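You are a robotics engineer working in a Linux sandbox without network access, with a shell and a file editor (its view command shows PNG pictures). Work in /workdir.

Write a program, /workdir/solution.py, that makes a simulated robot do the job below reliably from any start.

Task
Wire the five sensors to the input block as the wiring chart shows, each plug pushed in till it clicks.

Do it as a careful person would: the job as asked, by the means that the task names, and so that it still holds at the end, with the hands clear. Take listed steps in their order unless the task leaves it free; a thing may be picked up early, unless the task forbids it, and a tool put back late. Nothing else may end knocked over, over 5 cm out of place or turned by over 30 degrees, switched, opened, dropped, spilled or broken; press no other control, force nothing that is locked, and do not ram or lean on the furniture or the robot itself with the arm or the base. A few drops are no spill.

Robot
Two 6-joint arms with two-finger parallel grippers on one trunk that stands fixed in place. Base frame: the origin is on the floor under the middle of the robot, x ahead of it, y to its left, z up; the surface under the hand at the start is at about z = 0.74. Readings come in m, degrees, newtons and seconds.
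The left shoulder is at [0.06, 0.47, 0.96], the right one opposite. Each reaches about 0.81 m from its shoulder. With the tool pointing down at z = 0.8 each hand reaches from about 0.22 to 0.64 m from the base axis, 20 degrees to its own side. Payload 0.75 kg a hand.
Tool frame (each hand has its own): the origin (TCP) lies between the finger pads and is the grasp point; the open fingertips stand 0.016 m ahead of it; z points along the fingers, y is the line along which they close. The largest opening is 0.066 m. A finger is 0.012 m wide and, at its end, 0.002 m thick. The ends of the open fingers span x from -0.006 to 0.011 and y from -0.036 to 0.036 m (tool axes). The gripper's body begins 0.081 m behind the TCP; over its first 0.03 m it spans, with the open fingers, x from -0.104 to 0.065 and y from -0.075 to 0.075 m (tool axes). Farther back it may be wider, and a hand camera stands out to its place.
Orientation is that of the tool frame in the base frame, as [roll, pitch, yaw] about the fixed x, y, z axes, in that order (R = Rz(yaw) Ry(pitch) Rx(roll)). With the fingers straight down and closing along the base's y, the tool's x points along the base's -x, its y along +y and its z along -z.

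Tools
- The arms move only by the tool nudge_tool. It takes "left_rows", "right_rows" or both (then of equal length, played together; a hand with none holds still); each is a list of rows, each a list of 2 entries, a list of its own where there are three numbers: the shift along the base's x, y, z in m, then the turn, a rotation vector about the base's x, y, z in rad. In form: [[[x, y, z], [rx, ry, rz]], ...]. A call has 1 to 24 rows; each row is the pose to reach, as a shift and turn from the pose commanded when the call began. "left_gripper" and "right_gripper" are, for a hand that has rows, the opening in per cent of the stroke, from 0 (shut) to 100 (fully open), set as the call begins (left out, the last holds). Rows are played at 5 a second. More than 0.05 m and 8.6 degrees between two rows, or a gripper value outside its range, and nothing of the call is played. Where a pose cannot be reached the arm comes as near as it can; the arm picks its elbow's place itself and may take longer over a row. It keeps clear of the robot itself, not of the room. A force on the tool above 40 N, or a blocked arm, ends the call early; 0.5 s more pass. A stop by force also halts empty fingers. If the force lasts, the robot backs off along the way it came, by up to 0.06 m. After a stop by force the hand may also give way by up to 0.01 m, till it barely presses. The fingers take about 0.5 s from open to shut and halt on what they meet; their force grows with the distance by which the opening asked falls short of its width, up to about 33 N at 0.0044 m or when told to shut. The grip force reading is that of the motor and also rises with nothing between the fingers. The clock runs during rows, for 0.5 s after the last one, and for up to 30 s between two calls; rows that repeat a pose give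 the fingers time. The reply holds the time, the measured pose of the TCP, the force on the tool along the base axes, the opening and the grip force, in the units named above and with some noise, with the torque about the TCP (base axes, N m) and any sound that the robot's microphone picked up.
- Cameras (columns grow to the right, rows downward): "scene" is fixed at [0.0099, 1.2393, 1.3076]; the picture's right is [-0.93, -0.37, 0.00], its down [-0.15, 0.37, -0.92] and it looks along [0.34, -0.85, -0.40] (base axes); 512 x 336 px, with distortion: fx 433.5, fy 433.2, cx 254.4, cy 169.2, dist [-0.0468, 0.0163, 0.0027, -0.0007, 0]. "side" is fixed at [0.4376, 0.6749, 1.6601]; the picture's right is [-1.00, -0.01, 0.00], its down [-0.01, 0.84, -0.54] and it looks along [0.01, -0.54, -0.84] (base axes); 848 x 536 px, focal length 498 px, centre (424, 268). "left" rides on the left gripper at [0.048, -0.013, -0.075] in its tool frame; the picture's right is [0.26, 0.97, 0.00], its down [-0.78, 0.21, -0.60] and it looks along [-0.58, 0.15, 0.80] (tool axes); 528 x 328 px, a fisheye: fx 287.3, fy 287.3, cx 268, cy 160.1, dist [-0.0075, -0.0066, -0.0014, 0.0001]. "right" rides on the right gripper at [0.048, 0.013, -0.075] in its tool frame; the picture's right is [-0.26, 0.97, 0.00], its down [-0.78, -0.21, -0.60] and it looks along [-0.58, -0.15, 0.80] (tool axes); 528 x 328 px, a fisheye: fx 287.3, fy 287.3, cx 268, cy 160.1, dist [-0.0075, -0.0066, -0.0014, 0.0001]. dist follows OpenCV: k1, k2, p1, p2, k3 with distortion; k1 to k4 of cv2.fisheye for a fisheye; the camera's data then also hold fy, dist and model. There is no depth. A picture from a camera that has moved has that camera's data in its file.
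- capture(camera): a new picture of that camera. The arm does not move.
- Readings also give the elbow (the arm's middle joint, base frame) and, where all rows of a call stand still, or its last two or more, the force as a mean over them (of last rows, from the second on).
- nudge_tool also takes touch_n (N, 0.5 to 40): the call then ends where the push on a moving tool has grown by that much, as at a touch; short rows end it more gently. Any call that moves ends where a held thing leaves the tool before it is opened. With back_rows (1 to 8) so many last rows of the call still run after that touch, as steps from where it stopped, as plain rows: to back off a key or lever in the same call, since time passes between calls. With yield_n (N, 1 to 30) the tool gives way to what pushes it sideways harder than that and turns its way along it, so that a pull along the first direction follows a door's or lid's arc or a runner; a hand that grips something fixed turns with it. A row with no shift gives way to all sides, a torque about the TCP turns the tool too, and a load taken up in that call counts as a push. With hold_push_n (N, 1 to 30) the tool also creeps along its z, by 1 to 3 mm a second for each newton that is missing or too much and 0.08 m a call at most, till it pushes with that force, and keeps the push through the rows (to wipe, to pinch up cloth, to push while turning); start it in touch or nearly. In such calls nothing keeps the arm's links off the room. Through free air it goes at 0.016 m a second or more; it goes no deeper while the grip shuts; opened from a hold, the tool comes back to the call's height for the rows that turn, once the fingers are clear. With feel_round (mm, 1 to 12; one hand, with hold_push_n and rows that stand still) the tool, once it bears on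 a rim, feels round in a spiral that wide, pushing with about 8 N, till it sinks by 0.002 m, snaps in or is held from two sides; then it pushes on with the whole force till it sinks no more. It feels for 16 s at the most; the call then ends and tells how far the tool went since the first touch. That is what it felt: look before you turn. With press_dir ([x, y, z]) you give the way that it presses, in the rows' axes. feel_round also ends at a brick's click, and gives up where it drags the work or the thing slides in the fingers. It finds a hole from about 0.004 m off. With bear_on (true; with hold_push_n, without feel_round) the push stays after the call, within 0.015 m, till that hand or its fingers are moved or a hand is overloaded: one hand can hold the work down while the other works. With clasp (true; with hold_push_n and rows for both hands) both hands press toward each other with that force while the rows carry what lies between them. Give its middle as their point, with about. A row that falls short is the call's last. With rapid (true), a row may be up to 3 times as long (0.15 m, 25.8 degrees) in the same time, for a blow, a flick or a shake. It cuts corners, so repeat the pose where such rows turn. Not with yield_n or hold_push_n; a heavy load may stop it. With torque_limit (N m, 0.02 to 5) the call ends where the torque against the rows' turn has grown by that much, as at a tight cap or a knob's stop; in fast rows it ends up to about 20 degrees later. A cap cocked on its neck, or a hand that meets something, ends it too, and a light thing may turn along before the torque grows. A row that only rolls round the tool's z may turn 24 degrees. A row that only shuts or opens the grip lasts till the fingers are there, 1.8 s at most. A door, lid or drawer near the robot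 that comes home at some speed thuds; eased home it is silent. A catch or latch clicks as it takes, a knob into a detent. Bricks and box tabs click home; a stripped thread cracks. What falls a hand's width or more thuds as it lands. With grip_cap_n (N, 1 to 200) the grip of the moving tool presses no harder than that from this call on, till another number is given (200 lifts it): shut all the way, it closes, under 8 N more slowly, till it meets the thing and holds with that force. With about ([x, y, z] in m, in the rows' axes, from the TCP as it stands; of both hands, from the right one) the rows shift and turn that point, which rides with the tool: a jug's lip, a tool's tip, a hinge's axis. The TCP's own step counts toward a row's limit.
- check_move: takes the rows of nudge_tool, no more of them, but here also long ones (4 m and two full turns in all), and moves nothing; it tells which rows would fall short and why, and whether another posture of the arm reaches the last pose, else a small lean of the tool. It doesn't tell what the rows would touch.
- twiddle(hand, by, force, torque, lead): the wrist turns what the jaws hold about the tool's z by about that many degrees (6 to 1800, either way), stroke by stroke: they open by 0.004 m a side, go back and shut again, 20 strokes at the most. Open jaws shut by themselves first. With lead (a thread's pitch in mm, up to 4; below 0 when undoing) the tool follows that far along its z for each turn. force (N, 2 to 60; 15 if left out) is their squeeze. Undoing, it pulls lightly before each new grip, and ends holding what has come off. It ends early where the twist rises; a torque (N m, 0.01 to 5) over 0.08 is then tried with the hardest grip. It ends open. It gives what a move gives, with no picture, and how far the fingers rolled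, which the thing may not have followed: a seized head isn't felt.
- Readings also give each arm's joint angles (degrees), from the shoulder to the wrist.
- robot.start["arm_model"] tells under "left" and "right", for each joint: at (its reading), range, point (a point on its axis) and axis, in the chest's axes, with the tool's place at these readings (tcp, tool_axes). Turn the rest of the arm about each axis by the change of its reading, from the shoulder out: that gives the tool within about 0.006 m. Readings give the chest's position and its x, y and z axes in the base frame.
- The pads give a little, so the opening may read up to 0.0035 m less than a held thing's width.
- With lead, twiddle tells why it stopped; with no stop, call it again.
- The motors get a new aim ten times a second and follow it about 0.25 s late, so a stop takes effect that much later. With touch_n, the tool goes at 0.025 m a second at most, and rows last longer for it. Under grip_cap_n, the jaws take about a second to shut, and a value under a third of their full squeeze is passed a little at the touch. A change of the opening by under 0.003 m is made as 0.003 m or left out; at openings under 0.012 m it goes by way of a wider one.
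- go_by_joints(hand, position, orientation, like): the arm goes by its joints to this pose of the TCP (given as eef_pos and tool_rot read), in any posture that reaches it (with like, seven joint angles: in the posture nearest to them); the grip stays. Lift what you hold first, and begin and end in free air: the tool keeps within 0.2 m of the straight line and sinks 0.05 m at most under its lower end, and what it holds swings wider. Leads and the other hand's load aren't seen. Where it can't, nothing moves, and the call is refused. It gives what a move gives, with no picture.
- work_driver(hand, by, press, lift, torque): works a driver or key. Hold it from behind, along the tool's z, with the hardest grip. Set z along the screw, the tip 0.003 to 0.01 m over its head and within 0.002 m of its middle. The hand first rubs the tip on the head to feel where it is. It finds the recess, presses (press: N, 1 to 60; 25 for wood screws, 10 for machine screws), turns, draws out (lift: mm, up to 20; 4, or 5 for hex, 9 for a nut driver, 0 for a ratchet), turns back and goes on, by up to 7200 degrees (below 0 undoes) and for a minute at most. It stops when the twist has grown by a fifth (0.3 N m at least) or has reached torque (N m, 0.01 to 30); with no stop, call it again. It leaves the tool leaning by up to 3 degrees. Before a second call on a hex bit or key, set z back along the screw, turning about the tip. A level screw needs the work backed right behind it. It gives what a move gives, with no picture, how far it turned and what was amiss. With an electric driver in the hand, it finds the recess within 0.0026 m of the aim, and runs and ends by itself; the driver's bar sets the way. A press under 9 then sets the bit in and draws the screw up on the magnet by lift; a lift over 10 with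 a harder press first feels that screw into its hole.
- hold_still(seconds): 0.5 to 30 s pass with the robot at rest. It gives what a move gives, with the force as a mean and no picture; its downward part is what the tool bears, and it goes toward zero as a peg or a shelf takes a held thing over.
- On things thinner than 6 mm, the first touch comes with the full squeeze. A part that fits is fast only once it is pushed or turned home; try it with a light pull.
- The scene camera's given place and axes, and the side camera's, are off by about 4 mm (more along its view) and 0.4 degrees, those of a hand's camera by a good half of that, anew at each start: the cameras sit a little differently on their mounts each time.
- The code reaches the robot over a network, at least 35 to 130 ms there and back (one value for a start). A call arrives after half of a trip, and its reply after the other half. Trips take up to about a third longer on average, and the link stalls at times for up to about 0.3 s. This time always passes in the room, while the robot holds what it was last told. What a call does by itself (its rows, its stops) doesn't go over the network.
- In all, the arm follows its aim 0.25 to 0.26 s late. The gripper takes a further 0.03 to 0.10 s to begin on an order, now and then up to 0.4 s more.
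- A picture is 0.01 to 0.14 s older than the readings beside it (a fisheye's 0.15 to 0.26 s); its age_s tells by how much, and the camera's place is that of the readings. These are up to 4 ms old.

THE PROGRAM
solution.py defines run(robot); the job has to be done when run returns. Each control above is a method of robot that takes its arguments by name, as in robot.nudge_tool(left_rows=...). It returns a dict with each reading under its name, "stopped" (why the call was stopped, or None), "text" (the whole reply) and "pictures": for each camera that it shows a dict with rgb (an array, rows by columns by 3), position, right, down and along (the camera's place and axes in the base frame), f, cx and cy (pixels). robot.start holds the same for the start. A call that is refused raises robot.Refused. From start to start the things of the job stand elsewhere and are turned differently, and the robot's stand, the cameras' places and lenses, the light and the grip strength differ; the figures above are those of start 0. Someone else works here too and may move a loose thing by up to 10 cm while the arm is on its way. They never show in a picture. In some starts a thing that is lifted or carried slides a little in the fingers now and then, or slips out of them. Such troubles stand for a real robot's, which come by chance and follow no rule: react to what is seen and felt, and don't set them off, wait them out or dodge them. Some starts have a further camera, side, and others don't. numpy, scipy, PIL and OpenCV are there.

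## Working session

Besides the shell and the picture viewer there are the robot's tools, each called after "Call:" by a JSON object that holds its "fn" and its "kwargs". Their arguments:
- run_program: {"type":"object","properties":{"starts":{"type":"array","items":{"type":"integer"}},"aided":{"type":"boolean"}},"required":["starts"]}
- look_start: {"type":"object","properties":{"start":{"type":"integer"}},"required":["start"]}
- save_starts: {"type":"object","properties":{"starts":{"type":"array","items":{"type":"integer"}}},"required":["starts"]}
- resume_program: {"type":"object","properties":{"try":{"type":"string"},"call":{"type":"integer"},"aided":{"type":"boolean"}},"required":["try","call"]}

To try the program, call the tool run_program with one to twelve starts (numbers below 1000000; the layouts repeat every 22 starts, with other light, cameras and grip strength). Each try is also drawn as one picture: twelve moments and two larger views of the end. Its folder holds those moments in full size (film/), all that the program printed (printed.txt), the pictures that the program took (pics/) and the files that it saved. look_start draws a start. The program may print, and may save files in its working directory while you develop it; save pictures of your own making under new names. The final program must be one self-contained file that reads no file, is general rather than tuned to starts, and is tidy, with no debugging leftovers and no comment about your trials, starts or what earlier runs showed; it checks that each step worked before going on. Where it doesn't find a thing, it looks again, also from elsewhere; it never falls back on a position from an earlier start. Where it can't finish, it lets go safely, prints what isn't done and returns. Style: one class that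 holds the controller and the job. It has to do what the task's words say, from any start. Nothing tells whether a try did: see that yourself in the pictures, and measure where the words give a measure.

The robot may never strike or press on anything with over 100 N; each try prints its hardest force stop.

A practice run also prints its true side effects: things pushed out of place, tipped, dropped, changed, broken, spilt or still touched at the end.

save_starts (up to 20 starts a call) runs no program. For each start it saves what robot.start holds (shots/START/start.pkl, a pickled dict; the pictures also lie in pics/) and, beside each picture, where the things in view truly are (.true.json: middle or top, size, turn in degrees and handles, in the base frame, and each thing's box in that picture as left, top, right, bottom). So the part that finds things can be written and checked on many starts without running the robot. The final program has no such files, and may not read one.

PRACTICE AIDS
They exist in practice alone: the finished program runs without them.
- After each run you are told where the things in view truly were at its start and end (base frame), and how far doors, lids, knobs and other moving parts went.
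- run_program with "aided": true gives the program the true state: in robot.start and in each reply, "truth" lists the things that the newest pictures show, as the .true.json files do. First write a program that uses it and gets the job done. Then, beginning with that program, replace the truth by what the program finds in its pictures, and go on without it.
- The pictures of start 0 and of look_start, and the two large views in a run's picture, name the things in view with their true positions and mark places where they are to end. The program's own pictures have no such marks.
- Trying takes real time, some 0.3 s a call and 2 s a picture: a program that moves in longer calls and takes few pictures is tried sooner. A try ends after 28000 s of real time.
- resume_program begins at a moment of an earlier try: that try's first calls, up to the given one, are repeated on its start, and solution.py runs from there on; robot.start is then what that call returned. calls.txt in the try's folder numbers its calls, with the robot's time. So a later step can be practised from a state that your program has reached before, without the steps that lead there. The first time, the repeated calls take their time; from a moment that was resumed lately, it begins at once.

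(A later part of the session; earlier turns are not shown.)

```bash
cd /workdir && sed -n 840,1254p dev/main.py
```

```text
    def survey(self, *arms):
        """Find the loose plugs that are for each arm, from more places while some are missing or doubtful."""
        for arm in arms:
            arm.plugs = []
        for index, (back, out) in enumerate(SURVEY):
            for arm in arms:
                if index > 1 and sum(plug.score > 0.75 for plug in arm.plugs) + len(arm.filled) >= len(SENSORS):
                    continue
                target = np.array([self.face(arm)[0] - back, self.middle() + arm.side * out, PLUG_Z])
                goal = self.gaze(arm, target, arm.side * 90 * DEG, 0.36)
                if goal and self.travel(goal, STROKE):
                    top = top_view(self.look(arm), self.faces, target, (0.17, 0.22))
                    arm.plugs = distinct(arm.plugs + [plug for plug in self.plugs_in(top) if self.outward(
                        arm, plug.place + 0.15 * heading(plug.yaw)) > 0])
                    arm.table = arm.table if index and arm.table else top
        for arm in arms:  # dev
            print('survey', arm.name, [(*p.place[:2].round(3).tolist(), round(p.yaw / DEG), round(p.score, 2)) for p in arm.plugs])  # dev

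    def look_closely(self, arm, plug):
        """The same plug as seen from close above, or None if it is not there any more."""
        goal = self.gaze(arm, plug.place, plug.yaw, 0.22) or self.gaze(arm, plug.place, arm.side * 90 * DEG, 0.25)
        if not goal or not self.travel(goal, STROKE):
            return None
        plugs = self.plugs_in(top_view(self.look(arm), self.faces, plug.place, (0.07, 0.07)))
        return next((seen for seen in plugs if apart(seen, plug) < 0.009), None)

    def find_partner(self, arm, across):
        """Draw the other hand's plug outward, and that far across, and see which plug on this side follows it."""
        other, before = self.other(arm), arm.plugs
        self.move(self.shift_goal(other, [across, other.side * TUG, 0]), pace=0.4, touch_n=16)
        self.survey(arm)
        moved = [(new.place - old.place, new) for new in displaced(arm.plugs, before)
                 for old in displaced(before, arm.plugs) if apart(new, old) < 1.5 * TUG]
        moved = sorted(((other.side * shift[1], new) for shift, new in moved), key=lambda pair: -pair[0])
        print('tug', [(round(a, 4), round(np.linalg.norm(b.place - self.held_place(other)), 3)) for a, b in moved])  # dev
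        taut = [(shift, new) for shift, new in moved if shift > 0.4 * TUG
                and abs(np.linalg.norm(new.place - self.held_place(other)) - LEAD_SPAN) < 0.025]
        if taut and all(new is taut[0][1] or shift < 0.65 * taut[0][0] for shift, new in taut):
            return taut[0][1]
        return None

    def find_stray(self, arm):
        """The plug that the hand has lost or laid down: the one that none of the other loose plugs accounts for."""
        self.survey(arm)
        for plug in displaced(arm.plugs, arm.others):
            if np.linalg.norm(plug.place - arm.stray) < 0.015:
                return plug
        gaps = np.reshape([apart(a, b) for a, b in product(arm.plugs, arm.others)], (len(arm.plugs), len(arm.others)))
        known = linear_sum_assignment(gaps)[0]
        surplus = [plug for index, plug in enumerate(arm.plugs) if index not in known]
        return surplus[0] if len(surplus) == 1 and len(arm.plugs) + len(arm.filled) == len(SENSORS) else None

    # ------------------------------------------------------------ taking plugs

    def price_tilts(self, arm):
        """How ill each tilt of the hand on a plug suits the socket that the plug is for."""
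        prices = {}
        for tilt in TILTS:
            place = TIP - [0, 0, 0.006] + 0.004 * attitude(0, tilt, 0)[0]
            roll = self.socket_roll(arm, Record(place=place, tilt=tilt - DEG), 50)
            if roll is not None:
                prices[tilt] = (roll / (35 * DEG)) ** 2 + ((tilt - TILTS[0]) / (25 * DEG)) ** 2
        if not prices:
            raise RuntimeError(f'a socket of the {arm.device} is out of reach')
        arm.prices = {tilt: min(prices.get(tilt, np.inf) - min(prices.values()), 3 + abs(tilt)) for tilt in TILTS}

    def plan_grasp(self, arm, plug):
        """The cheapest way to take a plug, if possible with the hand tilted as its socket needs."""
        hindrance, along, opening, shift = finger_room(plug)
        hindrance += 2 * sum(apart(plug, missed) < 0.005 for missed in self.missed)
        point = plug.place + along * heading(plug.yaw) + shift * heading(plug.yaw + np.pi / 2)
        leans = product(TILTS, np.array([0, 6, -6, 12, -12, 18, -18, 24, -24]) * DEG)
        for price, tilt, roll in sorted((arm.prices[a] + (b / (16 * DEG)) ** 2 + (b / (22 * DEG)) ** 8, a, b) for a, b in leans):
            angles = (plug.yaw, tilt, roll)
            axes = attitude(*angles)
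            for width in (opening, min(opening, 0.019)):
                depth = (PLUG_Z - TABLE + ((hand_points(width)[:12] - TIP) @ axes.T)[:, 2].min()) / -axes[2, 2]
                tcp, up = point - axes @ (TIP - [0, 0, depth]), axes[:, 2] / axes[2, 2]
                if (depth > (0.0022 if width > 0.019 else 0.0012) and self.clear(tcp, angles, width)
                        and all(self.reachable(arm, tcp + rise * up, angles) for rise in (0, 0.07))):
                    return Record(hindrance=hindrance, price=price, tcp=tcp, up=up, angles=angles, opening=width)
        return Record(hindrance=np.inf, price=np.inf)

    def grip(self, arm, opening):
        self.follow([(arm, [arm.q] * 2)], **{arm.name + '_gripper': 100 * opening / STROKE})

    def held_place(self, arm):
        return arm.tcp + arm.axes @ arm.held.place

    def held_ends(self, arm):
        view = self.look(arm)
        view.tag, view.held, view.gap = 'held', arm.held, arm.gap  # dev
        return plug_ends(view, self.held_place(arm), arm.axes @ arm.held.axis)[0]

    def firm(self, arm):
        """Whether the plug still sits in the fingers as it was taken."""
        slide = self.held_ends(arm) - arm.held.ends
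        print('firm', arm.name, (slide * 1e3).round(1), arm.gap)  # dev
        return GRIP_GAPS[0] < arm.gap < GRIP_GAPS[1] and np.abs(slide).max() < 0.0012

    def finger_height(self, arm):
        return (arm.tcp + hand_points(arm.gap)[:12] @ arm.axes.T)[:, 2].min() - TABLE

    def descend(self, arm, plan):
        """Lower the open fingers about a plug till they touch the table."""
        for rise, pace in ((0.032, 0.7), (0.014, 0.3), (0.004, 0.25), (-0.002, 0.25)):
            self.move((arm, plan.tcp + rise * plan.up, plan.angles), pace=pace, touch_n=20)
            if arm.tcp[2] > plan.tcp[2] + max(rise, 0) + 0.0035:
                return False
        for _ in range(3):
            if self.finger_height(arm) > -0.0002:
                print('  deeper', round(self.finger_height(arm), 4))  # dev
                self.move(self.shift_goal(arm, -0.0025 * plan.up), pace=0.25, touch_n=20)
        return True

    def pick(self, arm, plug, limit=np.inf):
        """Take a plug by its body and draw it off the table and the device, if its hindrance is under limit."""
        seen = self.look_closely(arm, plug)
        plan = seen and self.plan_grasp(arm, seen)
        print('pick', arm.name, seen and (seen.place.round(4), round(seen.yaw / DEG), round(seen.score, 2)), plan and (round(plan.hindrance, 2), round(plan.price, 2), plan.price < 99 and (np.degrees(plan.angles).round(), plan.opening)))  # dev
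        self.missed.append(plug)
        if not (plan and plan.hindrance < limit
                and self.travel((arm, plan.tcp + 0.07 * plan.up, plan.angles), plan.opening)):
            return False
        if self.descend(arm, plan):
            height = min(self.finger_height(arm), 0.002)
            self.grip(arm, 0)
            print('  lowest', round(height, 4), 'gap', arm.gap, np.round(self.reply[arm.name + '_ft_force']))  # dev
        if not GRIP_GAPS[0] < arm.gap < GRIP_GAPS[1]:
            print('MISSED', arm.name, arm.gap)  # dev
            self.let_go(arm)
            return False
        place = arm.axes.T @ (seen.place + [0, 0, height] - arm.tcp)
        tilt = self.angles(arm)[1]
        arm.held = Record(place=place * [1, 0, 1], tilt=tilt, axis=attitude(0, tilt, 0)[0])
        ends = self.held_ends(arm)
        ahead = np.clip(ends.mean(), -0.003, 0.003)
        arm.held.place, arm.held.ends = arm.held.place + ahead * arm.held.axis, ends - ahead
        print('  place', (place * 1e3).round(1), 'ends', (ends * 1e3).round(1))  # dev
        arm.others, arm.stray, self.missed = [loose for loose in arm.plugs if loose is not plug], None, self.missed[:-1]
        if self.other(arm).held:
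            self.move(self.shift_goal(self.other(arm), [0, arm.side * 0.02, 0]), pace=0.5)
        self.move(self.shift_goal(arm, 0.018 * plan.up), pace=0.5, **{arm.name + '_gripper': 0})
        if self.standoff(arm) < 0.07:
            self.move(self.shift_goal(arm, [self.standoff(arm) - 0.075, 0, 0]), pace=0.4)
        return True

    def let_go(self, arm):
        """Open the fingers a little and draw them off the plug."""
        arm.held = None
        self.grip(arm, 0.024)
        self.move(self.shift_goal(arm, -0.035 * arm.axes[:, 2]), pace=0.5)

    def ease(self, arm, plug):
        """A cost that is low for a plug that is free now, but that wired leads will cover or push off the table."""
        plan, back = self.plan_grasp(arm, plug), self.face(arm)[0] - plug.place[0]
        return (5 * np.hypot(back / 0.27, self.outward(arm, plug.place) / 0.38) - 60 * max(0, back - 0.21)
                + 0.6 * plan.hindrance + 0.15 * plan.price + 3 * (1 - plug.score))

    def take_first_end(self):
        """Take a plug of any loose lead."""
        self.left.stray = self.right.stray = None
        self.survey(*self.arms)
        offers = [(arm, plug) for arm in self.arms for plug in arm.plugs]
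        if not offers:
            raise LookupError('no loose plug was found')
        self.pick(*min(offers, key=lambda offer: self.ease(*offer)))

    def take_other_end(self, arm):
        """Take the free plug of the lead that the other hand holds or has plugged in."""
        other = self.other(arm)
        if arm.stray is not None:
            plug = self.find_stray(arm)
            print('stray', arm.name, arm.stray.round(3), plug and plug.place.round(3))  # dev
            if not plug and not other.held:
                raise LookupError(f'a plug for the {arm.device} was not found')
            if (plug and self.pick(arm, plug)) or not other.held:
                return
            y = (plug.place if plug else arm.stray)[1] + other.side * (LEAD_SPAN - 0.07)
            self.carry(self.outward_goal(other, np.array([self.face(other)[0] - 0.12, y, PLUG_Z + 0.018])))
            arm.stray = None
            self.survey(arm)
        across = 0
        for limit in (1.5, 2.5, 4.5, 6.5, 9):
            plug = self.find_partner(arm, across)
            if plug and self.plan_grasp(arm, plug).hindrance < limit and self.pick(arm, plug, limit + 1):
                return
            if self.outward(other, self.held_place(other)) > 0.5:
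                break
            back = np.clip(0.26 - self.face(arm)[0] + plug.place[0], 0.08, 0.2) if plug else 0.13
            across = np.clip(self.standoff(other) - back, -TUG, TUG)
        self.put_down(other)
        self.missed.append(Record(place=other.stray))

    # ------------------------------------------------------------ carrying plugs

    def standoff(self, arm):
        return self.face(arm)[0] - self.held_place(arm)[0]

    def shift_goal(self, arm, shift):
        return arm, arm.tcp + shift, self.angles(arm)

    @staticmethod
    def carry_goal(arm, held, place, yaw, roll):
        """The goal that puts a plug, held that way, level at a place."""
        angles = (yaw, held.tilt, roll)
        return arm, place - attitude(*angles) @ held.place, angles

    def outward_goal(self, arm, place):
        """A goal that puts the held plug at a place, pointing away from the other hand."""
        goals = [self.carry_goal(arm, arm.held, place, arm.side * 90 * DEG, roll * DEG) for roll in (0, 12, -12, 24, -24)]
        return self.first_free(goals, 0.024) or goals[0]

    def carry(self, *goals):
        """Carry the held plugs to their goals, high enough to pass over those that are plugged in."""
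        self.move(*[self.shift_goal(arm, [min(0, self.standoff(arm) - 0.05), -arm.side * 0.01,
                                          CARRY_Z - self.held_place(arm)[2]]) for arm, _, _ in goals], pace=0.6)
        above = [(arm, np.r_[tcp[:2], CARRY_Z - (attitude(*angles) @ arm.held.place)[2]], angles)
                 for arm, tcp, angles in goals]
        return self.move(*above, pace=0.8) and self.move(*goals, pace=0.6)

    def put_down(self, arm):
        """Set the held plug on the table below it."""
        arm.stray = np.r_[self.held_place(arm)[:2], PLUG_Z]
        sink = min(self.held_place(arm)[2] - PLUG_Z, self.finger_height(arm)) - 0.002
        self.move(self.shift_goal(arm, [0, 0, -sink]), pace=0.4, touch_n=20)
        self.let_go(arm)

    def lay_down(self, arm):
        """Lay the held plug where it can be taken anew, with its lead so straight that it stays there."""
        other = self.other(arm)
        if other.slot in other.filled:
            outs = [LEAD_SPAN - 0.13 - self.outward(other, self.mouth(other, other.slot))]
        else:
            outs = [0.33, 0.39, 0.45]

        def cost(place):
            spot = Record(place=place, yaw=arm.side * 90 * DEG, top=arm.table)
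            bare = read_map(arm.table, arm.table.tones[..., 1] * arm.table.seen, [*place[:2], spot.yaw],
                            *grid(0.03, 0.016, 0.002))
            plan = self.plan_grasp(arm, spot)
            return plan.hindrance + plan.price + 15 * (1 - bare.mean()) + 3 * self.outward(arm, place)

        place = min((np.array([self.face(arm)[0] - back, self.middle() + arm.side * out, PLUG_Z])
                     for back in np.arange(0.08, 0.19, 0.015) for out in outs), key=cost) + [0, 0, 0.018]
        print('LAY DOWN', arm.name, place.round(3))  # dev
        goals = [self.outward_goal(arm, place)]
        if other.held:
            goals.append(self.outward_goal(other, place + [0, other.side * (LEAD_SPAN - 0.05), 0]))
        self.carry(*goals)
        self.put_down(arm)

    # ------------------------------------------------------------ plugging in

    def socket_roll(self, arm, held, most=55):
        """The least roll with which a plug held that way can be pushed into the arm's socket, or None."""
        ahead = heading(self.face(arm)[2])
        for roll in -arm.side * np.arange(0, most + 1, 3) * DEG:
            _, tcp, angles = self.carry_goal(arm, held, self.mouth(arm, arm.slot) - SEATED * ahead, self.face(arm)[2], roll)
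            if self.clear(tcp, angles, 0.024, 0.002) and self.reachable(arm, tcp + 0.005 * ahead, angles):
                return roll
        return None

    def socket_goal(self, arm, out, miss=(0, 0)):
        """The goal that holds the plug's middle that far before the arm's socket, and to its right and above it."""
        place = on_face(self.face(arm), SLOTS[arm.device][arm.slot] + miss[0], miss[1], -out)
        return self.carry_goal(arm, arm.held, place, self.face(arm)[2], arm.held.roll)

    def socket_offset(self, arm):
        """How far the held plug's middle is to the right of its socket, above it and before it."""
        offset, yaw = self.held_place(arm) - self.mouth(arm, arm.slot), self.face(arm)[2]
        return np.array([offset @ heading(yaw - np.pi / 2), offset[2], -offset @ heading(yaw)])

    @staticmethod
    def best_aim(arm):
        """Where beside a socket's measured middle the pin is likeliest to enter, going by this arm's tries."""
        spots = np.dstack(grid(0.004, 0.004, 0.00025)).reshape(-1, 2)
        near = lambda spot, spread: np.exp(-0.5 * np.sum((spots - spot) ** 2, 1) / spread ** 2)
        belief = near(0, 0.0014)
        for spot, entered in arm.tries:
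            belief *= 0.3 + 0.7 * near(spot, 0.0015) if entered else 1 - 0.9 * near(spot, 0.0014)
        return spots[belief.argmax()]

    def push(self, arm):
        """Steer the plug into its socket and push ever harder till it clicks; a plug on the rim is not forced."""
        ahead, miss, clicks = heading(self.face(arm)[2]), self.best_aim(arm), self.clicks

        def joints(out):
            way = self.path(*self.socket_goal(arm, out, miss), 2)
            return way[-1] if way else arm.q

        jacobian = forward(arm.model, joints(0.02) + arm.offset)[2]
        lead = np.clip(np.linalg.solve(jacobian, np.r_[ahead, 0, 0, 0]) / 0.5, -1, 1) * DEAD_BAND
        for out in (0.033, 0.0305, 0.028):
            self.aim(arm, joints(out) + lead, 2)
            lead += 0.55 * np.clip(joints(out) - arm.q, -0.5 * DEG, 0.5 * DEG)
            self.note(arm, out)  # dev
        offsets = [self.socket_offset(arm)]
        for force in (0, 5, 10, 14, 18, 22, 26, 30, 33):
            if self.clicks > clicks or (force > 14 and offsets[-1][2] > RIM):
                break
            load = jacobian[:3].T @ ahead * force / STIFFNESS
            self.aim(arm, joints(np.clip(offsets[-1][2] - 0.0015, 0.012, 0.022)) + lead + load, 3)
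            offsets.append(self.socket_offset(arm))
            self.note(arm, force)  # dev
        self.aim(arm, arm.q, 2)
        inside = [offset for offset in offsets if offset[2] < RIM - 0.001] if self.clicks > clicks else []
        arm.tries.append(((inside or offsets)[0][:2], bool(inside)))
        print('try', arm.name, (miss * 1e3).round(1), (arm.tries[-1][0] * 1e3).round(1), arm.tries[-1][1])  # dev
        return self.clicks > clicks

    def note(self, arm, step):  # dev
        print('push', arm.name, arm.slot, step, (self.reply['stopped'] or '')[30:60], self.reply.get('heard') or '', ((self.held_place(arm) - self.mouth(arm, arm.slot)) * 1e3).round(1), np.degrees(self.angles(arm) - self.socket_goal(arm, 0)[2]).round(1), np.round(self.reply[arm.name + '_ft_force']))  # dev
  # dev
    def push_home(self, arm):
        """Push the held plug into its socket, aiming a little aside where it does not go in."""
        for _ in range(4):
            if self.push(arm):
                return True
            print('NO CLICK', arm.name)  # dev
            for out in (0.05, 0.037):
                self.move(self.socket_goal(arm, out), pace=0.3)
            if not self.firm(arm):
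                break
        return False

    def plug_in(self, arms):
        """Bring the held plugs to their sockets and push them home, or lay down one that is badly held."""
        for arm in arms:
            arm.held.roll = self.socket_roll(arm, arm.held)
            if arm.held.roll is None:
                return self.lay_down(arm)
        if not self.carry(*[self.socket_goal(arm, 0.048) for arm in arms]):
            raise RuntimeError('the plugs could not be brought to their sockets')
        self.move(*[self.socket_goal(arm, 0.037) for arm in arms], pace=0.3)
        for arm in arms:
            if not self.firm(arm):
                return self.lay_down(arm)
        for arm in arms:
            if not self.push_home(arm):
                return self.lay_down(arm)
            arm.filled.append(arm.slot)
            self.let_go(arm)

    def recheck(self, arm):
        """Look at the arm's sockets, and strike off those whose plugs have come out again."""
        goals = [self.face_goal(arm, u, 0.08, 0.08, 0) for u in (-0.085, 0, 0.085)]
        views = [self.look(arm) for goal in goals if goal and self.travel(goal, STROKE)]
        print('recheck', arm.name, [[round(float(lead_contrast(view, self.face(arm), u)), 2) for u in SLOTS[arm.device]] for view in views])  # dev
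        for slot in list(arm.filled):
            contrasts = [lead_contrast(view, self.face(arm), SLOTS[arm.device][slot]) for view in views]
            if 0 < max(contrasts, default=0) < 1.2:
                arm.filled.remove(slot)
                arm.stray, arm.others = self.mouth(arm, slot), []
        self.travel(self.rest(arm))

    # ------------------------------------------------------------ the job

    def wire(self, sensor, socket):
        """Connect a sensor and an input with one lead; the next step follows from what the hands hold."""
        self.left.slot, self.right.slot, self.missed = sensor, socket, []
        trouble = 'the lead could not be taken and plugged in'
        for _ in range(20):
            busy = [arm for arm in self.arms if arm.slot not in arm.filled]
            empty = [arm for arm in busy if not arm.held]
            if not busy:
                return
            for arm in busy:
                self.price_tilts(arm)
            try:
                if len(empty) == 2:
                    self.take_first_end()
                elif empty:
                    self.take_other_end(*empty)
                else:
                    self.plug_in(busy)
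            except RuntimeError as error:
                trouble = error
                print('TROUBLE', error)  # dev
        raise RuntimeError(trouble)

    def withdraw(self):
        """Set down what the hands still hold and take them clear of the work."""
        for arm in self.arms:
            with suppress(RuntimeError):
                if arm.held:
                    self.put_down(arm)
        for arm in self.arms:
            if len(self.faces) == 2:
                self.travel(self.rest(arm), STROKE)

    def work(self):
        """Wire the leads in the order of the inputs, so that no seated plug is in the way of the leaning hand."""
        inputs = [None] * len(SENSORS)
        try:
            self.find_devices()
            inputs = self.study_chart()
            for _ in range(3):
                for sensor in np.argsort(inputs):
                    print('=====', list(SENSORS)[sensor], inputs[sensor] + 1)  # dev
                    self.wire(sensor, inputs[sensor])
                for arm in self.arms:
                    self.recheck(arm)
                if all(len(arm.filled) == len(SENSORS) for arm in self.arms):
                    break
        except (RuntimeError, LookupError, self.robot.Refused) as error:
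            print(f'Stopped: {error}.')
        self.withdraw()
        for sensor, name in enumerate(SENSORS):
            if sensor not in self.left.filled or inputs[sensor] not in self.right.filled:
                print(f'Not wired: {name}.')


def run(robot):
    Wiring(robot).work()
```

```bash
cd /workdir && ls runs | tail -8; cat lg.sh; cat dev/wrap.py; cat /tmp/e.py; for s in 9 1 13 21; do echo "--- $s"; ./lg.sh 016_start$s "recheck" 220; done
```

```text
015_start13
015_start18
015_start21
015_start9
016_start1
016_start13
016_start21
016_start9
#!/bin/bash
# lg.sh run [pattern]
f=$(ls -d runs/*$1* | tail -1)/log.txt
grep -v "   move" $f | sed 's/np.float64//g; s/array//g; s/; the commanded pose is now the measured one//; s/stopped in row [0-9]* (\(left\|right\) hand)://' | sed -E 's/([0-9]\.[0-9]{4})[0-9]+/\1/g' | grep -E "${2:-.}" | cut -c1-${3:-230}
import sys; sys.path.insert(0,'/workdir/dev')
import main, rec, traceback, numpy as np
def run(robot):
    r=rec.Rec(robot); w=main.Wiring(r); views=[]; log=open('log.txt','w')
    def say(*a):
        print(f'[{len(r.log)}]',*a,file=log,flush=True)
        if str(a[0]).startswith(('Not','Stopped','TROUBLE','LAY','MISSED','NO CLICK','stray')): print(f'[{len(r.log)}]',*a)
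    main.print=say
    look=w.look
    def look2(arm,*a,**k):
        v=look(arm,*a,**k); views.append((len(r.log),arm.name,v)); return v
    w.look=look2
    move=w.move
    def move2(*g,**k):
        n=len(r.log); ok=move(*g,**k)
        main.print('   move',len(r.log)-n,ok,[(a.name,p.round(3).tolist(),np.degrees(o).round().tolist(),((a.tcp-p)*1e3).round(1).tolist()) for a,p,o in g],w.reply['stopped'] or '',w.reply.get('heard','')); return ok
    w.move=move2
    try: w.work()
    except Exception: traceback.print_exc(file=sys.stdout)
    finally:
        r.save(dict(faces=w.faces,chart=w.chart,arms=[{k:v for k,v in vars(a).items() if k not in('studied','plugs','others','table')} for a in w.arms],views=[(i,n,{k:x for k,x in vars(v).items() if k not in('rgb','free')}) for i,n,v in views]))
s=open('/workdir/dev/main.py').read()
def rep(a,b,n=1):
    global s
    assert s.count(a)==n,(a,s.count(a))
    s=s.replace(a,b)
def cut(a,b,new):
    global s
    i=s.index(a); j=s.index(b,i); s=s[:i]+new+s[j:]
def save(): open('/workdir/dev/main.py','w').write(s)
--- 9
[358] recheck left [[1.98, 1.97, 1.74, 1.74, 1.09], [0.0, 2.16, 2.53, 0.0, 0.0], [1.24, 2.36, 0.0, 1.94, 2.0]]
[365] recheck right [[2.43, 2.89, 0.0, 0.0, 0.86, 1.23], [0.0, 0.0, 2.42, 2.98, 0.0, 0.0], [1.33, 2.33, 2.45, 0.0, 1.03, 2.29]]
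--- 1
[508] recheck left [[2.68, 2.78, 0.0, 3.04, 1.43], [0.0, 2.34, 3.65, 0.0, 1.61], [1.37, 2.94, 0.0, 2.76, 2.6]]
[515] recheck right [[2.31, 4.64, 0.0, 0.0, 0.0, 1.47], [1.51, 0.0, 3.05, 4.24, 0.0, 0.0], [1.44, 2.82, 3.14, 0.0, 1.07, 2.36]]
--- 13
[508] recheck left [[2.68, 2.78, 0.0, 3.04, 1.43], [0.0, 2.34, 3.65, 0.0, 1.61], [1.37, 2.94, 0.0, 2.76, 2.6]]
[515] recheck right [[2.31, 4.64, 0.0, 0.0, 0.0, 1.47], [1.51, 0.0, 3.05, 4.24, 0.0, 0.0], [1.44, 2.82, 3.14, 0.0, 1.07, 2.36]]
--- 21
```

```bash
cd /workdir && ./lg.sh 016_start13 "=====\|pick\|lowest\|deeper\|place\|tug\|firm\|try\|LAY\|MISSED\|stray\|TROUBLE\|NO CLICK" 170 | head -120; cat dev/stops.py; cat dev/fz.py
```

```text
import sys,pickle,glob
for run in sys.argv[1:]:
    d=pickle.load(open(sorted(glob.glob('runs/*'+run))[-1]+'/rec.pkl','rb'))
    for i,(n,k,r) in enumerate(d['log']):
        if isinstance(r,str): print(run,i+1,'REFUSED',r[:150])
        elif r.get('stopped') or (r.get('heard') and r['heard']!='snap'): print(run,i+1,[x[0] for x in k if 'rows' in x],(r['stopped'] or '')[:140],r.get('heard'))
import sys,pickle,glob,numpy as np
run,hand,a,b=sys.argv[1],sys.argv[2],int(sys.argv[3]),int(sys.argv[4])
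d=pickle.load(open(sorted(glob.glob('runs/*'+run))[-1]+'/rec.pkl','rb'))
for i in range(a,b+1):
    n,k,r=d['log'][i-1]
    if n!='nudge_tool' or hand+'_rows' not in k: continue
    rows=k[hand+'_rows']; print(i,len(rows),(np.array(rows[-1][0])*1e3).round(1),k.get('touch_n',''),k.get(hand+'_gripper',''),'->',(np.array(r[hand+'_eef_pos'])*1e3).round(1),np.round(r[hand+'_ft_force']),r[hand+'_finger_gap'],(r['stopped'] or '')[:70],r.get('heard') or '')
```

```bash
cd /workdir && sed -i 's#f=$(ls -d runs/\*$1\* | tail -1)/log.txt#f=$(ls -d runs/*$1 | tail -1)/log.txt#' lg.sh && ./lg.sh 016_start1 "recheck" 220; ./lg.sh 016_start13 "=====|pick|lowest|deeper|place|tug|firm|try|LAY|MISSED|stray|TROUBLE|NO CLICK" 150 | head -130; python3 dev/stops.py 016_start13 016_start21 | cut -c1-150
```

```text
[453] recheck left [[1.67, 2.1, 0.0, 2.06, 1.25], [0.0, 1.97, 2.55, 0.0, 1.34], [1.22, 0.0, 0.0, 2.02, 1.93]]
[460] recheck right [[2.05, 3.16, 0.0, 0.0, 0.83, 1.32], [1.38, 0.0, 2.51, 2.57, 0.0, 0.0], [1.28, 1.94, 2.12, 0.0, 1.0, 2.01]]
[35] ===== AIR 1
[47] pick left (([0.4825, 0.3871, 0.747 ]), 88, (0.93)) (0.0, (0.57), (([ 88.,  10., -12.]), (0.024)))
[53]   lowest -0.0014 gap 0.0122 [-4.  1.  4.]
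[54]   place [-0.3  0.5 13.1] ends [-0.2 -0.9]
[61] tug [((0.0172), (0.66))]
[63] pick right (([ 0.4122, -0.2454,  0.747 ]), -95, (0.93)) (0.0, (0.0), (([-95.,  17.,   0.]), (0.024)))
[69]   lowest -0.0016 gap 0.0119 [0. 0. 5.]
[70]   place [ 1.4 -1.4 10.9] ends [-1.8 -2.3]
[77] firm left [-0.   0.2] 0.0122
[78] firm right [0.  0.4] 0.0119
[86] try left [0. 0.] [-0.5  0. ] True
[96] try right [0. 0.] [ 0.8 -0.4] True
[98] ===== BEAM 2
[108] pick right (([ 0.3774, -0.0707,  0.747 ]), -77, (0.86)) ((1.12), (0.0), (([-77.,  17.,   0.]), (0.0205)))
[113]   deeper 0.0011
[114]   deeper 0.0008
[115]   deeper 0.0007
[117]   lowest 0.0001 gap 0.0125 [ 1.  5. 16.]
[118]   place [-3.9 -1.8 13.2] ends [-1.9 -3.4]
[124] tug [((0.0269), (0.658))]
[126] pick left (([0.3746, 0.5589, 0.747 ]), 89, (0.94)) (0.0, (0.0), (([89., 10.,  0.]), (0.024)))
[132]   lowest -0.0013 gap 0.0125 [-5. -1. 18.]
[133]   place [ 0.5 -2.9 10.1] ends [ 0.  -0.3]
[140] firm left [-0.2  0.1] 0.0125
[141] firm right [-0.1  0.4] 0.0125
[150] try left [-0.2  0. ] [-0.2 -0.3] True
[160] try right [ 0.2 -0.2] [ 0.6 -0.7] False
[160] NO CLICK right
[163] firm right [-0.3  0.4] 0.0125
[172] try right [-0.2  0.8] [ 1.1 -0.2] True
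[174] ===== SPEED 3
[192] pick right (([ 0.3914, -0.1441,  0.747 ]), -89, (0.92)) (0.0, (0.0), (([-89.,  10.,   0.]), (0.024)))
[198]   lowest -0.0019 gap 0.0125 [-4. -3.  3.]
[199]   place [-0.7 -0.7 10.6] ends [-0.1 -0.2]
[213] tug [((0.0207), (0.661))]
[226] tug [((0.0289), (0.662))]
[228] pick left (([0.4139, 0.4581, 0.747 ]), 88, (0.86)) (0.0, (0.0), (([88., 10.,  0.]), (0.0215)))
[234]   lowest -0.0014 gap 0.0125 [-6.  0.  8.]
[235]   place [-0.3  1.3 10.6] ends [0.5 0.4]
[242] firm left [-0.3 -0.1] 0.0125
[243] firm right [ 0.1 -0.1] 0.0125
[251] try left [-0.2  0. ] [-0.6 -0. ] True
[262] try right [0.5 0.8] [ 0.9 -0.5] True
[264] ===== GUARD 4
[274] pick left (([0.3065, 0.3984, 0.747 ]), 96, (0.93)) (0.0, (0.0), (([96., 10.,  0.]), (0.024)))
[280]   lowest -0.0008 gap 0.0125 [-5. -2. 19.]
[281]   place [-0.  -2.  10.2] ends [0.5 0.1]
[287] tug [((0.0251), (0.66))]
[289] pick right (([ 0.3605, -0.2336,  0.747 ]), -82, (0.93)) (0.0, (0.0), (([-82.,  10.,   0.]), (0.024)))
[295]   lowest -0.0018 gap 0.0125 [-1. -0.  9.]
[296]   place [-0.8  0.3 10.5] ends [-0.6 -0.7]
[303] firm left [-0.2  0. ] 0.0125
[304] firm right [-0.1  0.2] 0.0125
[312] try left [-0.2  0. ] [-0.1  0.1] True
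[323] try right [0.5 0.5] [1.1 0.5] True
[325] ===== DISC 6
[343] pick right (([ 0.4805, -0.2144,  0.747 ]), -84, (0.93)) (0.0, (0.16), (([-84.,   0.,   0.]), (0.024)))
[349]   lowest -0.0017 gap 0.0119 [-0. -1.  5.]
[350]   place [ 0.2 -0.4  8.8] ends [-0.2 -0.9]
[357] tug [((0.016), (0.657))]
[362] tug [((0.025), (0.659))]
[373] tug [((0.0273), (0.661))]
[375] pick left (([0.3695, 0.356 , 0.747 ]), 90, (0.77)) ((3.52), (0.0), (([90., 10.,  0.]), (0.0202)))
[381]   lowest -0.0012 gap 0.0119 [ 0. -2. 12.]
[382]   place [-1.5  4.1 10.9] ends [0.2 0.1]
[389] firm left [0.1 0.1] 0.0119
[390] firm right [0.2 0.2] 0.0119
[400] try left [-0.2  0. ] [-0.7 -0.3] True
[415] try right [0.8 0.5] [0.7 1. ] False
[415] NO CLICK right
[418] firm right [0.4 0.2] 0.0119
[431] try right [ 1.5 -0.2] [-0.2 -0.7] False
[431] NO CLICK right
[434] firm right [0.2 0.5] 0.0119
[447] try right [1.8 0. ] [1.6 0.3] False
[447] NO CLICK right
[450] firm right [0.2 0.5] 0.0119
[463] try right [ 1.8 -1. ] [ 1.  -1.1] False
[463] NO CLICK right
[466] firm right [0.4 0.5] 0.0119
[466] LAY DOWN right [ 0.314 -0.194  0.765]
[477] stray right [ 0.313 -0.196  0.747] [ 0.314 -0.215  0.747]
[479] pick right (([ 0.3132, -0.2145,  0.747 ]), -74, (0.94)) (0.0, (0.0), (([-74.,  10.,   0.]), (0.024)))
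[485]   lowest -0.0019 gap 0.0119 [-2.  1.  6.]
[486]   place [ 0.4 -0.8 10.6] ends [-0.5 -0.9]
[492] firm right [0.1 0.1] 0.0119
[500] try right [-0.8  0.8] [0.8 0.2] True
016_start13 412 ['r'] stopped in row 3 (right hand): the force on the tool passed its limit at 40 N (the readings are from after the stop); the comman
016_start13 413 ['r'] stopped in row 4 (right hand): the force on the tool passed its limit at 40 N (the readings are from after the stop); the comman
016_start13 414 ['r'] stopped in row 5 (right hand): the force on the tool passed its limit at 44 N (the readings are from after the stop); the comman
016_start13 427 ['r'] stopped in row 5 (right hand): the force on the tool passed its limit at 40 N (the readings are from after the stop); the comman
016_start13 428 ['r'] stopped in row 5 (right hand): the force on the tool passed its limit at 40 N (the readings are from after the stop); the comman
016_start13 429 ['r'] stopped in row 5 (right hand): the force on the tool passed its limit at 40 N (the readings are from after the stop); the comman
016_start13 430 ['r'] stopped in row 5 (right hand): the force on the tool passed its limit at 40 N (the readings are from after the stop); the comman
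016_start13 443 ['r'] stopped in row 4 (right hand): the force on the tool passed its limit at 40 N (the readings are from after the stop); the comman
016_start13 444 ['r'] stopped in row 5 (right hand): the force on the tool passed its limit at 40 N (the readings are from after the stop); the comman
016_start13 445 ['r'] stopped in row 4 (right hand): the force on the tool passed its limit at 40 N (the readings are from after the stop); the comman
016_start13 446 ['r'] stopped in row 5 (right hand): the force on the tool passed its limit at 40 N (the readings are from after the stop); the comman
016_start13 460 ['r'] stopped in row 4 (right hand): the force on the tool passed its limit at 40 N (the readings are from after the stop); the comman
016_start13 461 ['r'] stopped in row 5 (right hand): the force on the tool passed its limit at 40 N (the readings are from after the stop); the comman
016_start13 462 ['r'] stopped in row 5 (right hand): the arm was blocked (hand on something outside); the commanded pose is now the measured one None
016_start21 122 ['l'] stopped in row 1 (left hand): the force on the tool passed its limit at 56 N (the readings are from after the stop); the command
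016_start21 131 ['r'] stopped in row 1 (right hand): the force on the tool changed by as much as was asked; the commanded pose now lies on the row's l
016_start21 136 ['r'] stopped in row 3 (right hand): the force on the tool changed by as much as was asked; the commanded pose now lies on the row's l
016_start21 141 ['r'] stopped in row 2 (right hand): the force on the tool changed by as much as was asked; the commanded pose now lies on the row's l
016_start21 146 ['r'] stopped in row 5 (right hand): the force on the tool changed by as much as was asked; the commanded pose now lies on the row's l
016_start21 160 ['l'] stopped in row 1 (left hand): the force on the tool passed its limit at 52 N (the readings are from after the stop); the command
016_start21 163 ['r'] stopped in row 6 (right hand): the force on the tool changed by as much as was asked; the commanded pose now lies on the row's l
016_start21 227 ['r'] stopped in row 1 (right hand): the force on the tool changed by as much as was asked; the commanded pose now lies on the row's l
016_start21 232 ['r'] stopped in row 2 (right hand): the force on the tool changed by as much as was asked; the commanded pose now lies on the row's l
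016_start21 237 ['r'] stopped in row 2 (right hand): the force on the tool changed by as much as was asked; the commanded pose now lies on the row's l
016_start21 410 ['l'] stopped in row 1 (left hand): the force on the tool passed its limit at 49 N (the readings are from after the stop); the command
016_start21 452 ['l', 'r'] stopped in row 19 (left hand): the force on the tool passed its limit at 40 N (the readings are from after the stop); the c
016_start21 491 ['l'] stopped in row 4 (left hand): the force on the tool passed its limit at 40 N (the readings are from after the stop); the command
016_start21 492 ['l'] stopped in row 5 (left hand): the force on the tool passed its limit at 40 N (the readings are from after the stop); the command
016_start21 518 ['l'] stopped in row 1 (left hand): the force on the tool passed its limit at 57 N (the readings are from after the stop); the command
```

```bash
cd /workdir && ./lg.sh 016_start21 "=====|survey|pick|lowest|deeper|place|tug|firm|try|LAY|MISSED|stray|TROUBLE|NO CLICK|Not|Stop" 200 | head -150; ls runs/016_start21 runs/016_start21/film; ls shots/21
```

```text
[35] ===== AIR 1
[43] survey left [(0.492, 0.556, 92, (0.92)), (0.525, 0.522, 93, (0.92)), (0.403, 0.447, 93, (0.91)), (0.584, 0.426, 90, (0.9)), (0.483, 0.484, 90, (0.79))]
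[43] survey right [(0.541, -0.227, -90, (0.91)), (0.488, -0.172, -87, (0.9)), (0.519, -0.133, -90, (0.9)), (0.435, -0.209, -87, (0.9)), (0.598, -0.083, -80, (0.82))]
[45] pick left (([0.5831, 0.4264, 0.747 ]), 91, (0.92)) (0.0, (0.57), (([ 91.,  10., -12.]), (0.024)))
[51]   deeper -0.0001
[53]   lowest -0.0003 gap 0.0121 [-9.  0.  8.]
[54]   place [ 0.1  1.3 12.5] ends [ 1. -0.]
[61] survey right [(0.543, -0.202, -92, (0.9)), (0.518, -0.133, -90, (0.9)), (0.488, -0.172, -87, (0.9)), (0.435, -0.21, -87, (0.9)), (0.594, -0.083, -81, (0.8))]
[61] tug [((0.0255), (0.656))]
[63] pick right (([ 0.5431, -0.2014,  0.747 ]), -93, (0.93)) (0.0, (3.0), (([-93.,   0.,   0.]), (0.024)))
[69]   lowest -0.0007 gap 0.0118 [-9. -5.  4.]
[70]   place [-0.8 -1.   9.1] ends [-0.3 -1.5]
[73] LAY DOWN right [ 0.47  -0.217  0.765]
[84] survey right [(0.519, -0.133, -90, (0.9)), (0.469, -0.22, -88, (0.9)), (0.489, -0.172, -88, (0.9)), (0.435, -0.209, -87, (0.9)), (0.594, -0.084, -81, (0.83))]
[84] stray right [ 0.469 -0.218  0.747] [ 0.469 -0.22   0.747]
[86] pick right (([ 0.4697, -0.2203,  0.747 ]), -88, (0.92)) (0.0, (0.0), (([-88.,  30.,   0.]), (0.024)))
[92]   lowest -0.0006 gap 0.0118 [-4. -1.  9.]
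[93]   place [ 0.5  1.5 12.7] ends [-1.  -2.8]
[100] firm left [-5.3 -4.6] 0.0118
[100] LAY DOWN left [0.431 0.503 0.765]
[111] survey left [(0.524, 0.523, 93, (0.93)), (0.432, 0.512, 99, (0.93)), (0.488, 0.557, 92, (0.92)), (0.404, 0.448, 93, (0.91)), (0.483, 0.484, 90, (0.79))]
[111] stray left [0.43  0.504 0.747] [0.432 0.512 0.747]
[113] pick left (([0.431 , 0.5119, 0.747 ]), 99, (0.94)) (0.0, (0.0), (([99., 10.,  0.]), (0.024)))
[118]   deeper 0.0001
[119]   deeper 0.0
[120]   deeper -0.0001
[122]   lowest -0.0004 gap 0.0192 [-2. -0.  8.]
[122] MISSED left 0.0192
[130] survey left [(0.428, 0.512, 101, (0.93)), (0.487, 0.557, 93, (0.93)), (0.523, 0.522, 93, (0.93)), (0.403, 0.447, 93, (0.91)), (0.483, 0.485, 90, (0.79))]
[135] survey left [(0.428, 0.512, 101, (0.93)), (0.487, 0.557, 93, (0.92)), (0.524, 0.522, 93, (0.92)), (0.403, 0.447, 93, (0.91)), (0.483, 0.485, 90, (0.78))]
[135] tug []
[140] survey left [(0.488, 0.557, 92, (0.93)), (0.428, 0.512, 101, (0.92)), (0.524, 0.522, 93, (0.92)), (0.404, 0.447, 93, (0.92)), (0.483, 0.484, 90, (0.78))]
[140] tug []
[145] survey left [(0.488, 0.557, 92, (0.93)), (0.427, 0.512, 104, (0.92)), (0.523, 0.523, 93, (0.92)), (0.403, 0.448, 93, (0.91)), (0.483, 0.484, 90, (0.78))]
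[145] tug []
[150] survey left [(0.435, 0.492, 102, (0.93)), (0.488, 0.557, 92, (0.93)), (0.524, 0.522, 93, (0.92)), (0.403, 0.447, 93, (0.91)), (0.484, 0.484, 90, (0.79))]
[150] tug [((0.0193), (0.643))]
[152] pick left (([0.4345, 0.4929, 0.747 ]), 102, (0.94)) ((0.0), (0.0), (([102.,  10.,   0.]), (0.024)))
[157]   deeper 0.0001
[158]   deeper -0.0
[160]   lowest -0.0002 gap 0.0149 [-3.  0.  9.]
[160] MISSED left 0.0149
[168] survey left [(0.439, 0.468, 101, (0.93)), (0.488, 0.556, 93, (0.92)), (0.523, 0.522, 93, (0.92)), (0.403, 0.447, 93, (0.92)), (0.483, 0.485, 90, (0.78))]
[168] tug [((0.0241), (0.649))]
[170] pick left (([0.4383, 0.4688, 0.747 ]), 100, (0.94)) ((0.0), (0.0), (([100.,  10.,   0.]), (0.024)))
[175]   deeper -0.0001
[176]   deeper -0.0001
[178]   lowest -0.0002 gap 0.0118 [-9. -2. 23.]
[179]   place [ 0.1  0.4 10.4] ends [ 0.7 -0.6]
[185] firm left [-0.2  0.1] 0.0118
[186] firm right [-0.1  0.4] 0.0118
[195] try left [0. 0.] [0.1 0.2] True
[205] try right [0. 0.] [ 0.1 -0.4] True
[207] ===== BEAM 2
[216] survey left [(0.488, 0.557, 92, (0.93)), (0.523, 0.522, 93, (0.92)), (0.403, 0.447, 93, (0.91)), (0.483, 0.484, 90, (0.79))]
[216] survey right [(0.519, -0.133, -89, (0.91)), (0.435, -0.207, -84, (0.9)), (0.488, -0.172, -87, (0.9)), (0.595, -0.084, -81, (0.84))]
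[218] pick right (([ 0.5192, -0.133 ,  0.747 ]), -90, (0.93)) (0.0, (1.1), (([-90.,  17.,  12.]), (0.024)))
[224]   lowest -0.0006 gap 0.0124 [8. 9. 4.]
[225]   place [-0.6 -1.2 13.5] ends [ 0.2 -1.8]
[231] survey left [(0.488, 0.556, 92, (0.92)), (0.524, 0.523, 93, (0.92)), (0.403, 0.447, 93, (0.91)), (0.483, 0.485, 90, (0.78))]
[231] tug []
[236] survey left [(0.525, 0.519, 91, (0.93)), (0.488, 0.556, 93, (0.92)), (0.403, 0.448, 93, (0.91)), (0.484, 0.484, 90, (0.79))]
[236] tug []
[241] survey left [(0.525, 0.513, 90, (0.93)), (0.487, 0.557, 92, (0.92)), (0.402, 0.448, 93, (0.92)), (0.483, 0.484, 90, (0.78))]
[241] tug [((0.0061), (0.654))]
[246] survey left [(0.487, 0.557, 92, (0.93)), (0.403, 0.447, 93, (0.92)), (0.526, 0.484, 89, (0.91)), (0.481, 0.471, 91, (0.84))]
[246] tug [((0.0282), (0.656)), ((0.013), (0.641)), ((-0.0003), (0.656))]
[248] pick left (([0.5255, 0.4839, 0.747 ]), 89, (0.93)) (0.0, (0.0), (([89., 10.,  0.]), (0.024)))
[253]   deeper -0.0001
[255]   lowest -0.0002 gap 0.0118 [-12.   0.  11.]
[256]   place [-0.4  1.4 10.6] ends [ 0.5 -0.6]
[263] firm left [-0.1 -0.1] 0.0118
[264] firm right [0.5 0.3] 0.0118
[274] try left [0. 0.] [0.5 0. ] True
[284] try right [ 0.  -0.2] [-0.3 -0.2] False
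[284] NO CLICK right
[287] firm right [-0.5  0.6] 0.0118
[296] try right [1. 0.] [-0.3 -0.3] True
[298] ===== SPEED 3
[307] survey left [(0.487, 0.558, 93, (0.93)), (0.403, 0.448, 93, (0.91)), (0.479, 0.472, 91, (0.84))]
[307] survey right [(0.462, -0.185, -92, (0.9)), (0.434, -0.206, -85, (0.89)), (0.595, -0.084, -81, (0.84))]
[309] pick right (([ 0.5975, -0.0859,  0.747 ]), -77, (0.79)) ((3.52), (7.26), (([-77.,   0.,  24.]), (0.0205)))
[311] MISSED right 0.0205
[321] survey left [(0.488, 0.559, 92, (0.93)), (0.403, 0.447, 93, (0.91)), (0.48, 0.472, 91, (0.84))]
[321] survey right [(0.462, -0.185, -93, (0.9)), (0.435, -0.207, -84, (0.89)), (0.595, -0.084, -82, (0.85))]
[323] pick left (([0.4023, 0.4482, 0.747 ]), 93, (0.93)) ((0.0), (0.0), (([93., 10.,  0.]), (0.024)))
[328]   deeper -0.0001
[330]   lowest -0.0002 gap 0.0124 [-6. -2. 20.]
[331]   place [-0.2 -0.3 10.5] ends [1.4 0.6]
[337] survey right [(0.462, -0.185, -92, (0.91)), (0.431, -0.18, -82, (0.9)), (0.594, -0.084, -82, (0.82))]
[337] tug [((0.0265), (0.656))]
[339] pick right (([ 0.4303, -0.1802,  0.747 ]), -82, (0.92)) ((0.0), (0.0), (([-82.,  24.,   0.]), (0.024)))
[345]   lowest -0.0009 gap 0.0124 [-3. -3.  7.]
[346]   place [ 0.5  0.1 12.2] ends [ 0.4 -0.7]
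[353] firm left [-0.2 -0.1] 0.0124
[354] firm right [-1.2  0.1] 0.0118
[363] try left [0.2 0. ] [ 0.  -0.7] True
[374] try right [ 1.  -0.2] [ 0.1 -0.8] True
[376] ===== GUARD 4
[384] survey left [(0.488, 0.558, 92, (0.93)), (0.48, 0.471, 91, (0.83))]
[384] survey right [(0.46, -0.187, -92, (0.91)), (0.598, -0.084, -78, (0.76))]
[386] pick right (([ 0.4619, -0.1852,  0.747 ]), -92, (0.92)) (0.0, (0.0), (([-92.,  17.,   0.]), (0.024)))
[392]   lowest -0.0009 gap 0.0118 [3. 3. 9.]
[393]   place [ 0.2  0.5 11.6] ends [ 0.5 -0.9]
[399] survey left [(0.488, 0.559, 92, (0.93)), (0.477, 0.447, 86, (0.84))]
[399] tug [((0.0239), (0.658))]
[401] pick left (([0.4758, 0.4471, 0.747 ]), 87, (0.87)) ((0.25), (0.0), (([87., 10.,  0.]), (0.0205)))
[406]   deeper 0.0001
[407]   deeper -0.0001
[408]   deeper -0.0002
[410]   lowest -0.0006 gap 0.0149 [-0. -0.  4.]
[410] MISSED left 0.0149
[418] survey left [(0.488, 0.558, 93, (0.93)), (0.473, 0.413, 88, (0.8))]
[418] tug [((0.0339), (0.654))]
[431] survey left [(0.487, 0.559, 93, (0.93)), (0.468, 0.383, 89, (0.68))]
[431] tug [((0.0302), (0.654))]
[433] pick left (([0.4672, 0.3856, 0.747 ]), 88, (0.66)) ((3.52), (0.0), (([88., 10.,  0.]), (0.0205)))
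[438]   deeper 0.0016
[439]   deeper 0.0013
[440]   deeper 0.001
[442]   lowest 0.0005 gap 0.0121 [-1. -0. 22.]
[443]   place [ 1.1  7.  10.5] ends [ 6.  -2.2]
[450] firm left [-2.4  1.7] 0.0121
[450] LAY DOWN left [0.431 0.503 0.765]
[460] survey left [(0.488, 0.556, 97, (0.93)), (0.497, 0.477, 51, (0.89))]
[460] stray left [0.478 0.446 0.747] [0.497 0.477 0.747]
[462] pick left (([0.4955, 0.4782, 0.747 ]), 51, (0.9)) ((0.12), (0.0), (([51., 10.,  0.]), (0.024)))
[467]   deeper 0.0001
[468]   deeper 0.0
[469]   deeper -0.0002
[471]   lowest -0.0003 gap 0.0118 [-15.  -1.  22.]
[472]   place [5.3 3.  9.4] ends [3.1 5.8]
[479] firm left [-0.1 -0. ] 0.0118
[480] firm right [-0.2  0.3] 0.0118
[493] try left [0.2 0. ] [ 0.5 -0.5] False
[493] NO CLICK left
[496] firm left [-4.6 -8.8] 0.0118
[496] LAY DOWN left [0.431 0.503 0.765]
[507] survey left [(0.51, 0.554, 82, (0.92)), (0.434, 0.505, 92, (0.92))]
[507] stray left [0.431 0.503 0.747] [0.434 0.505 0.747]
[509] pick left (([0.433, 0.505, 0.747]), 92, (0.93)) ((0.0), (0.0), (([92., 10.,  0.]), (0.024)))
[514]   deeper 0.0
[515]   deeper -0.0001
[516]   deeper -0.0002
[518]   lowest -0.0005 gap 0.0118 [2. 0. 4.]
[519]   place [-0.4 -0.  11.1] ends [1.2 0.4]
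[526] firm left [0.3 0.5] 0.0118
[527] firm right [-0.2  0.3] 0.0118
[536] try left [-0.2  0.5] [0.5 0.1] True
[548] try right [ 0.8 -0.8] [-0.3 -0.9] True
runs/016_start21:
calls.txt
film
film.png
log.txt
pics
printed.txt
rec.pkl
solution.py

runs/016_start21/film:
00_0s.png
01_57s.png
02_95s.png
03_158s.png
04_250s.png
05_352s.png
06_543s.png
07_707s.png
08_871s.png
09_1078s.png
10_1261s.png
11_1531s.png
pics
start.pkl
```

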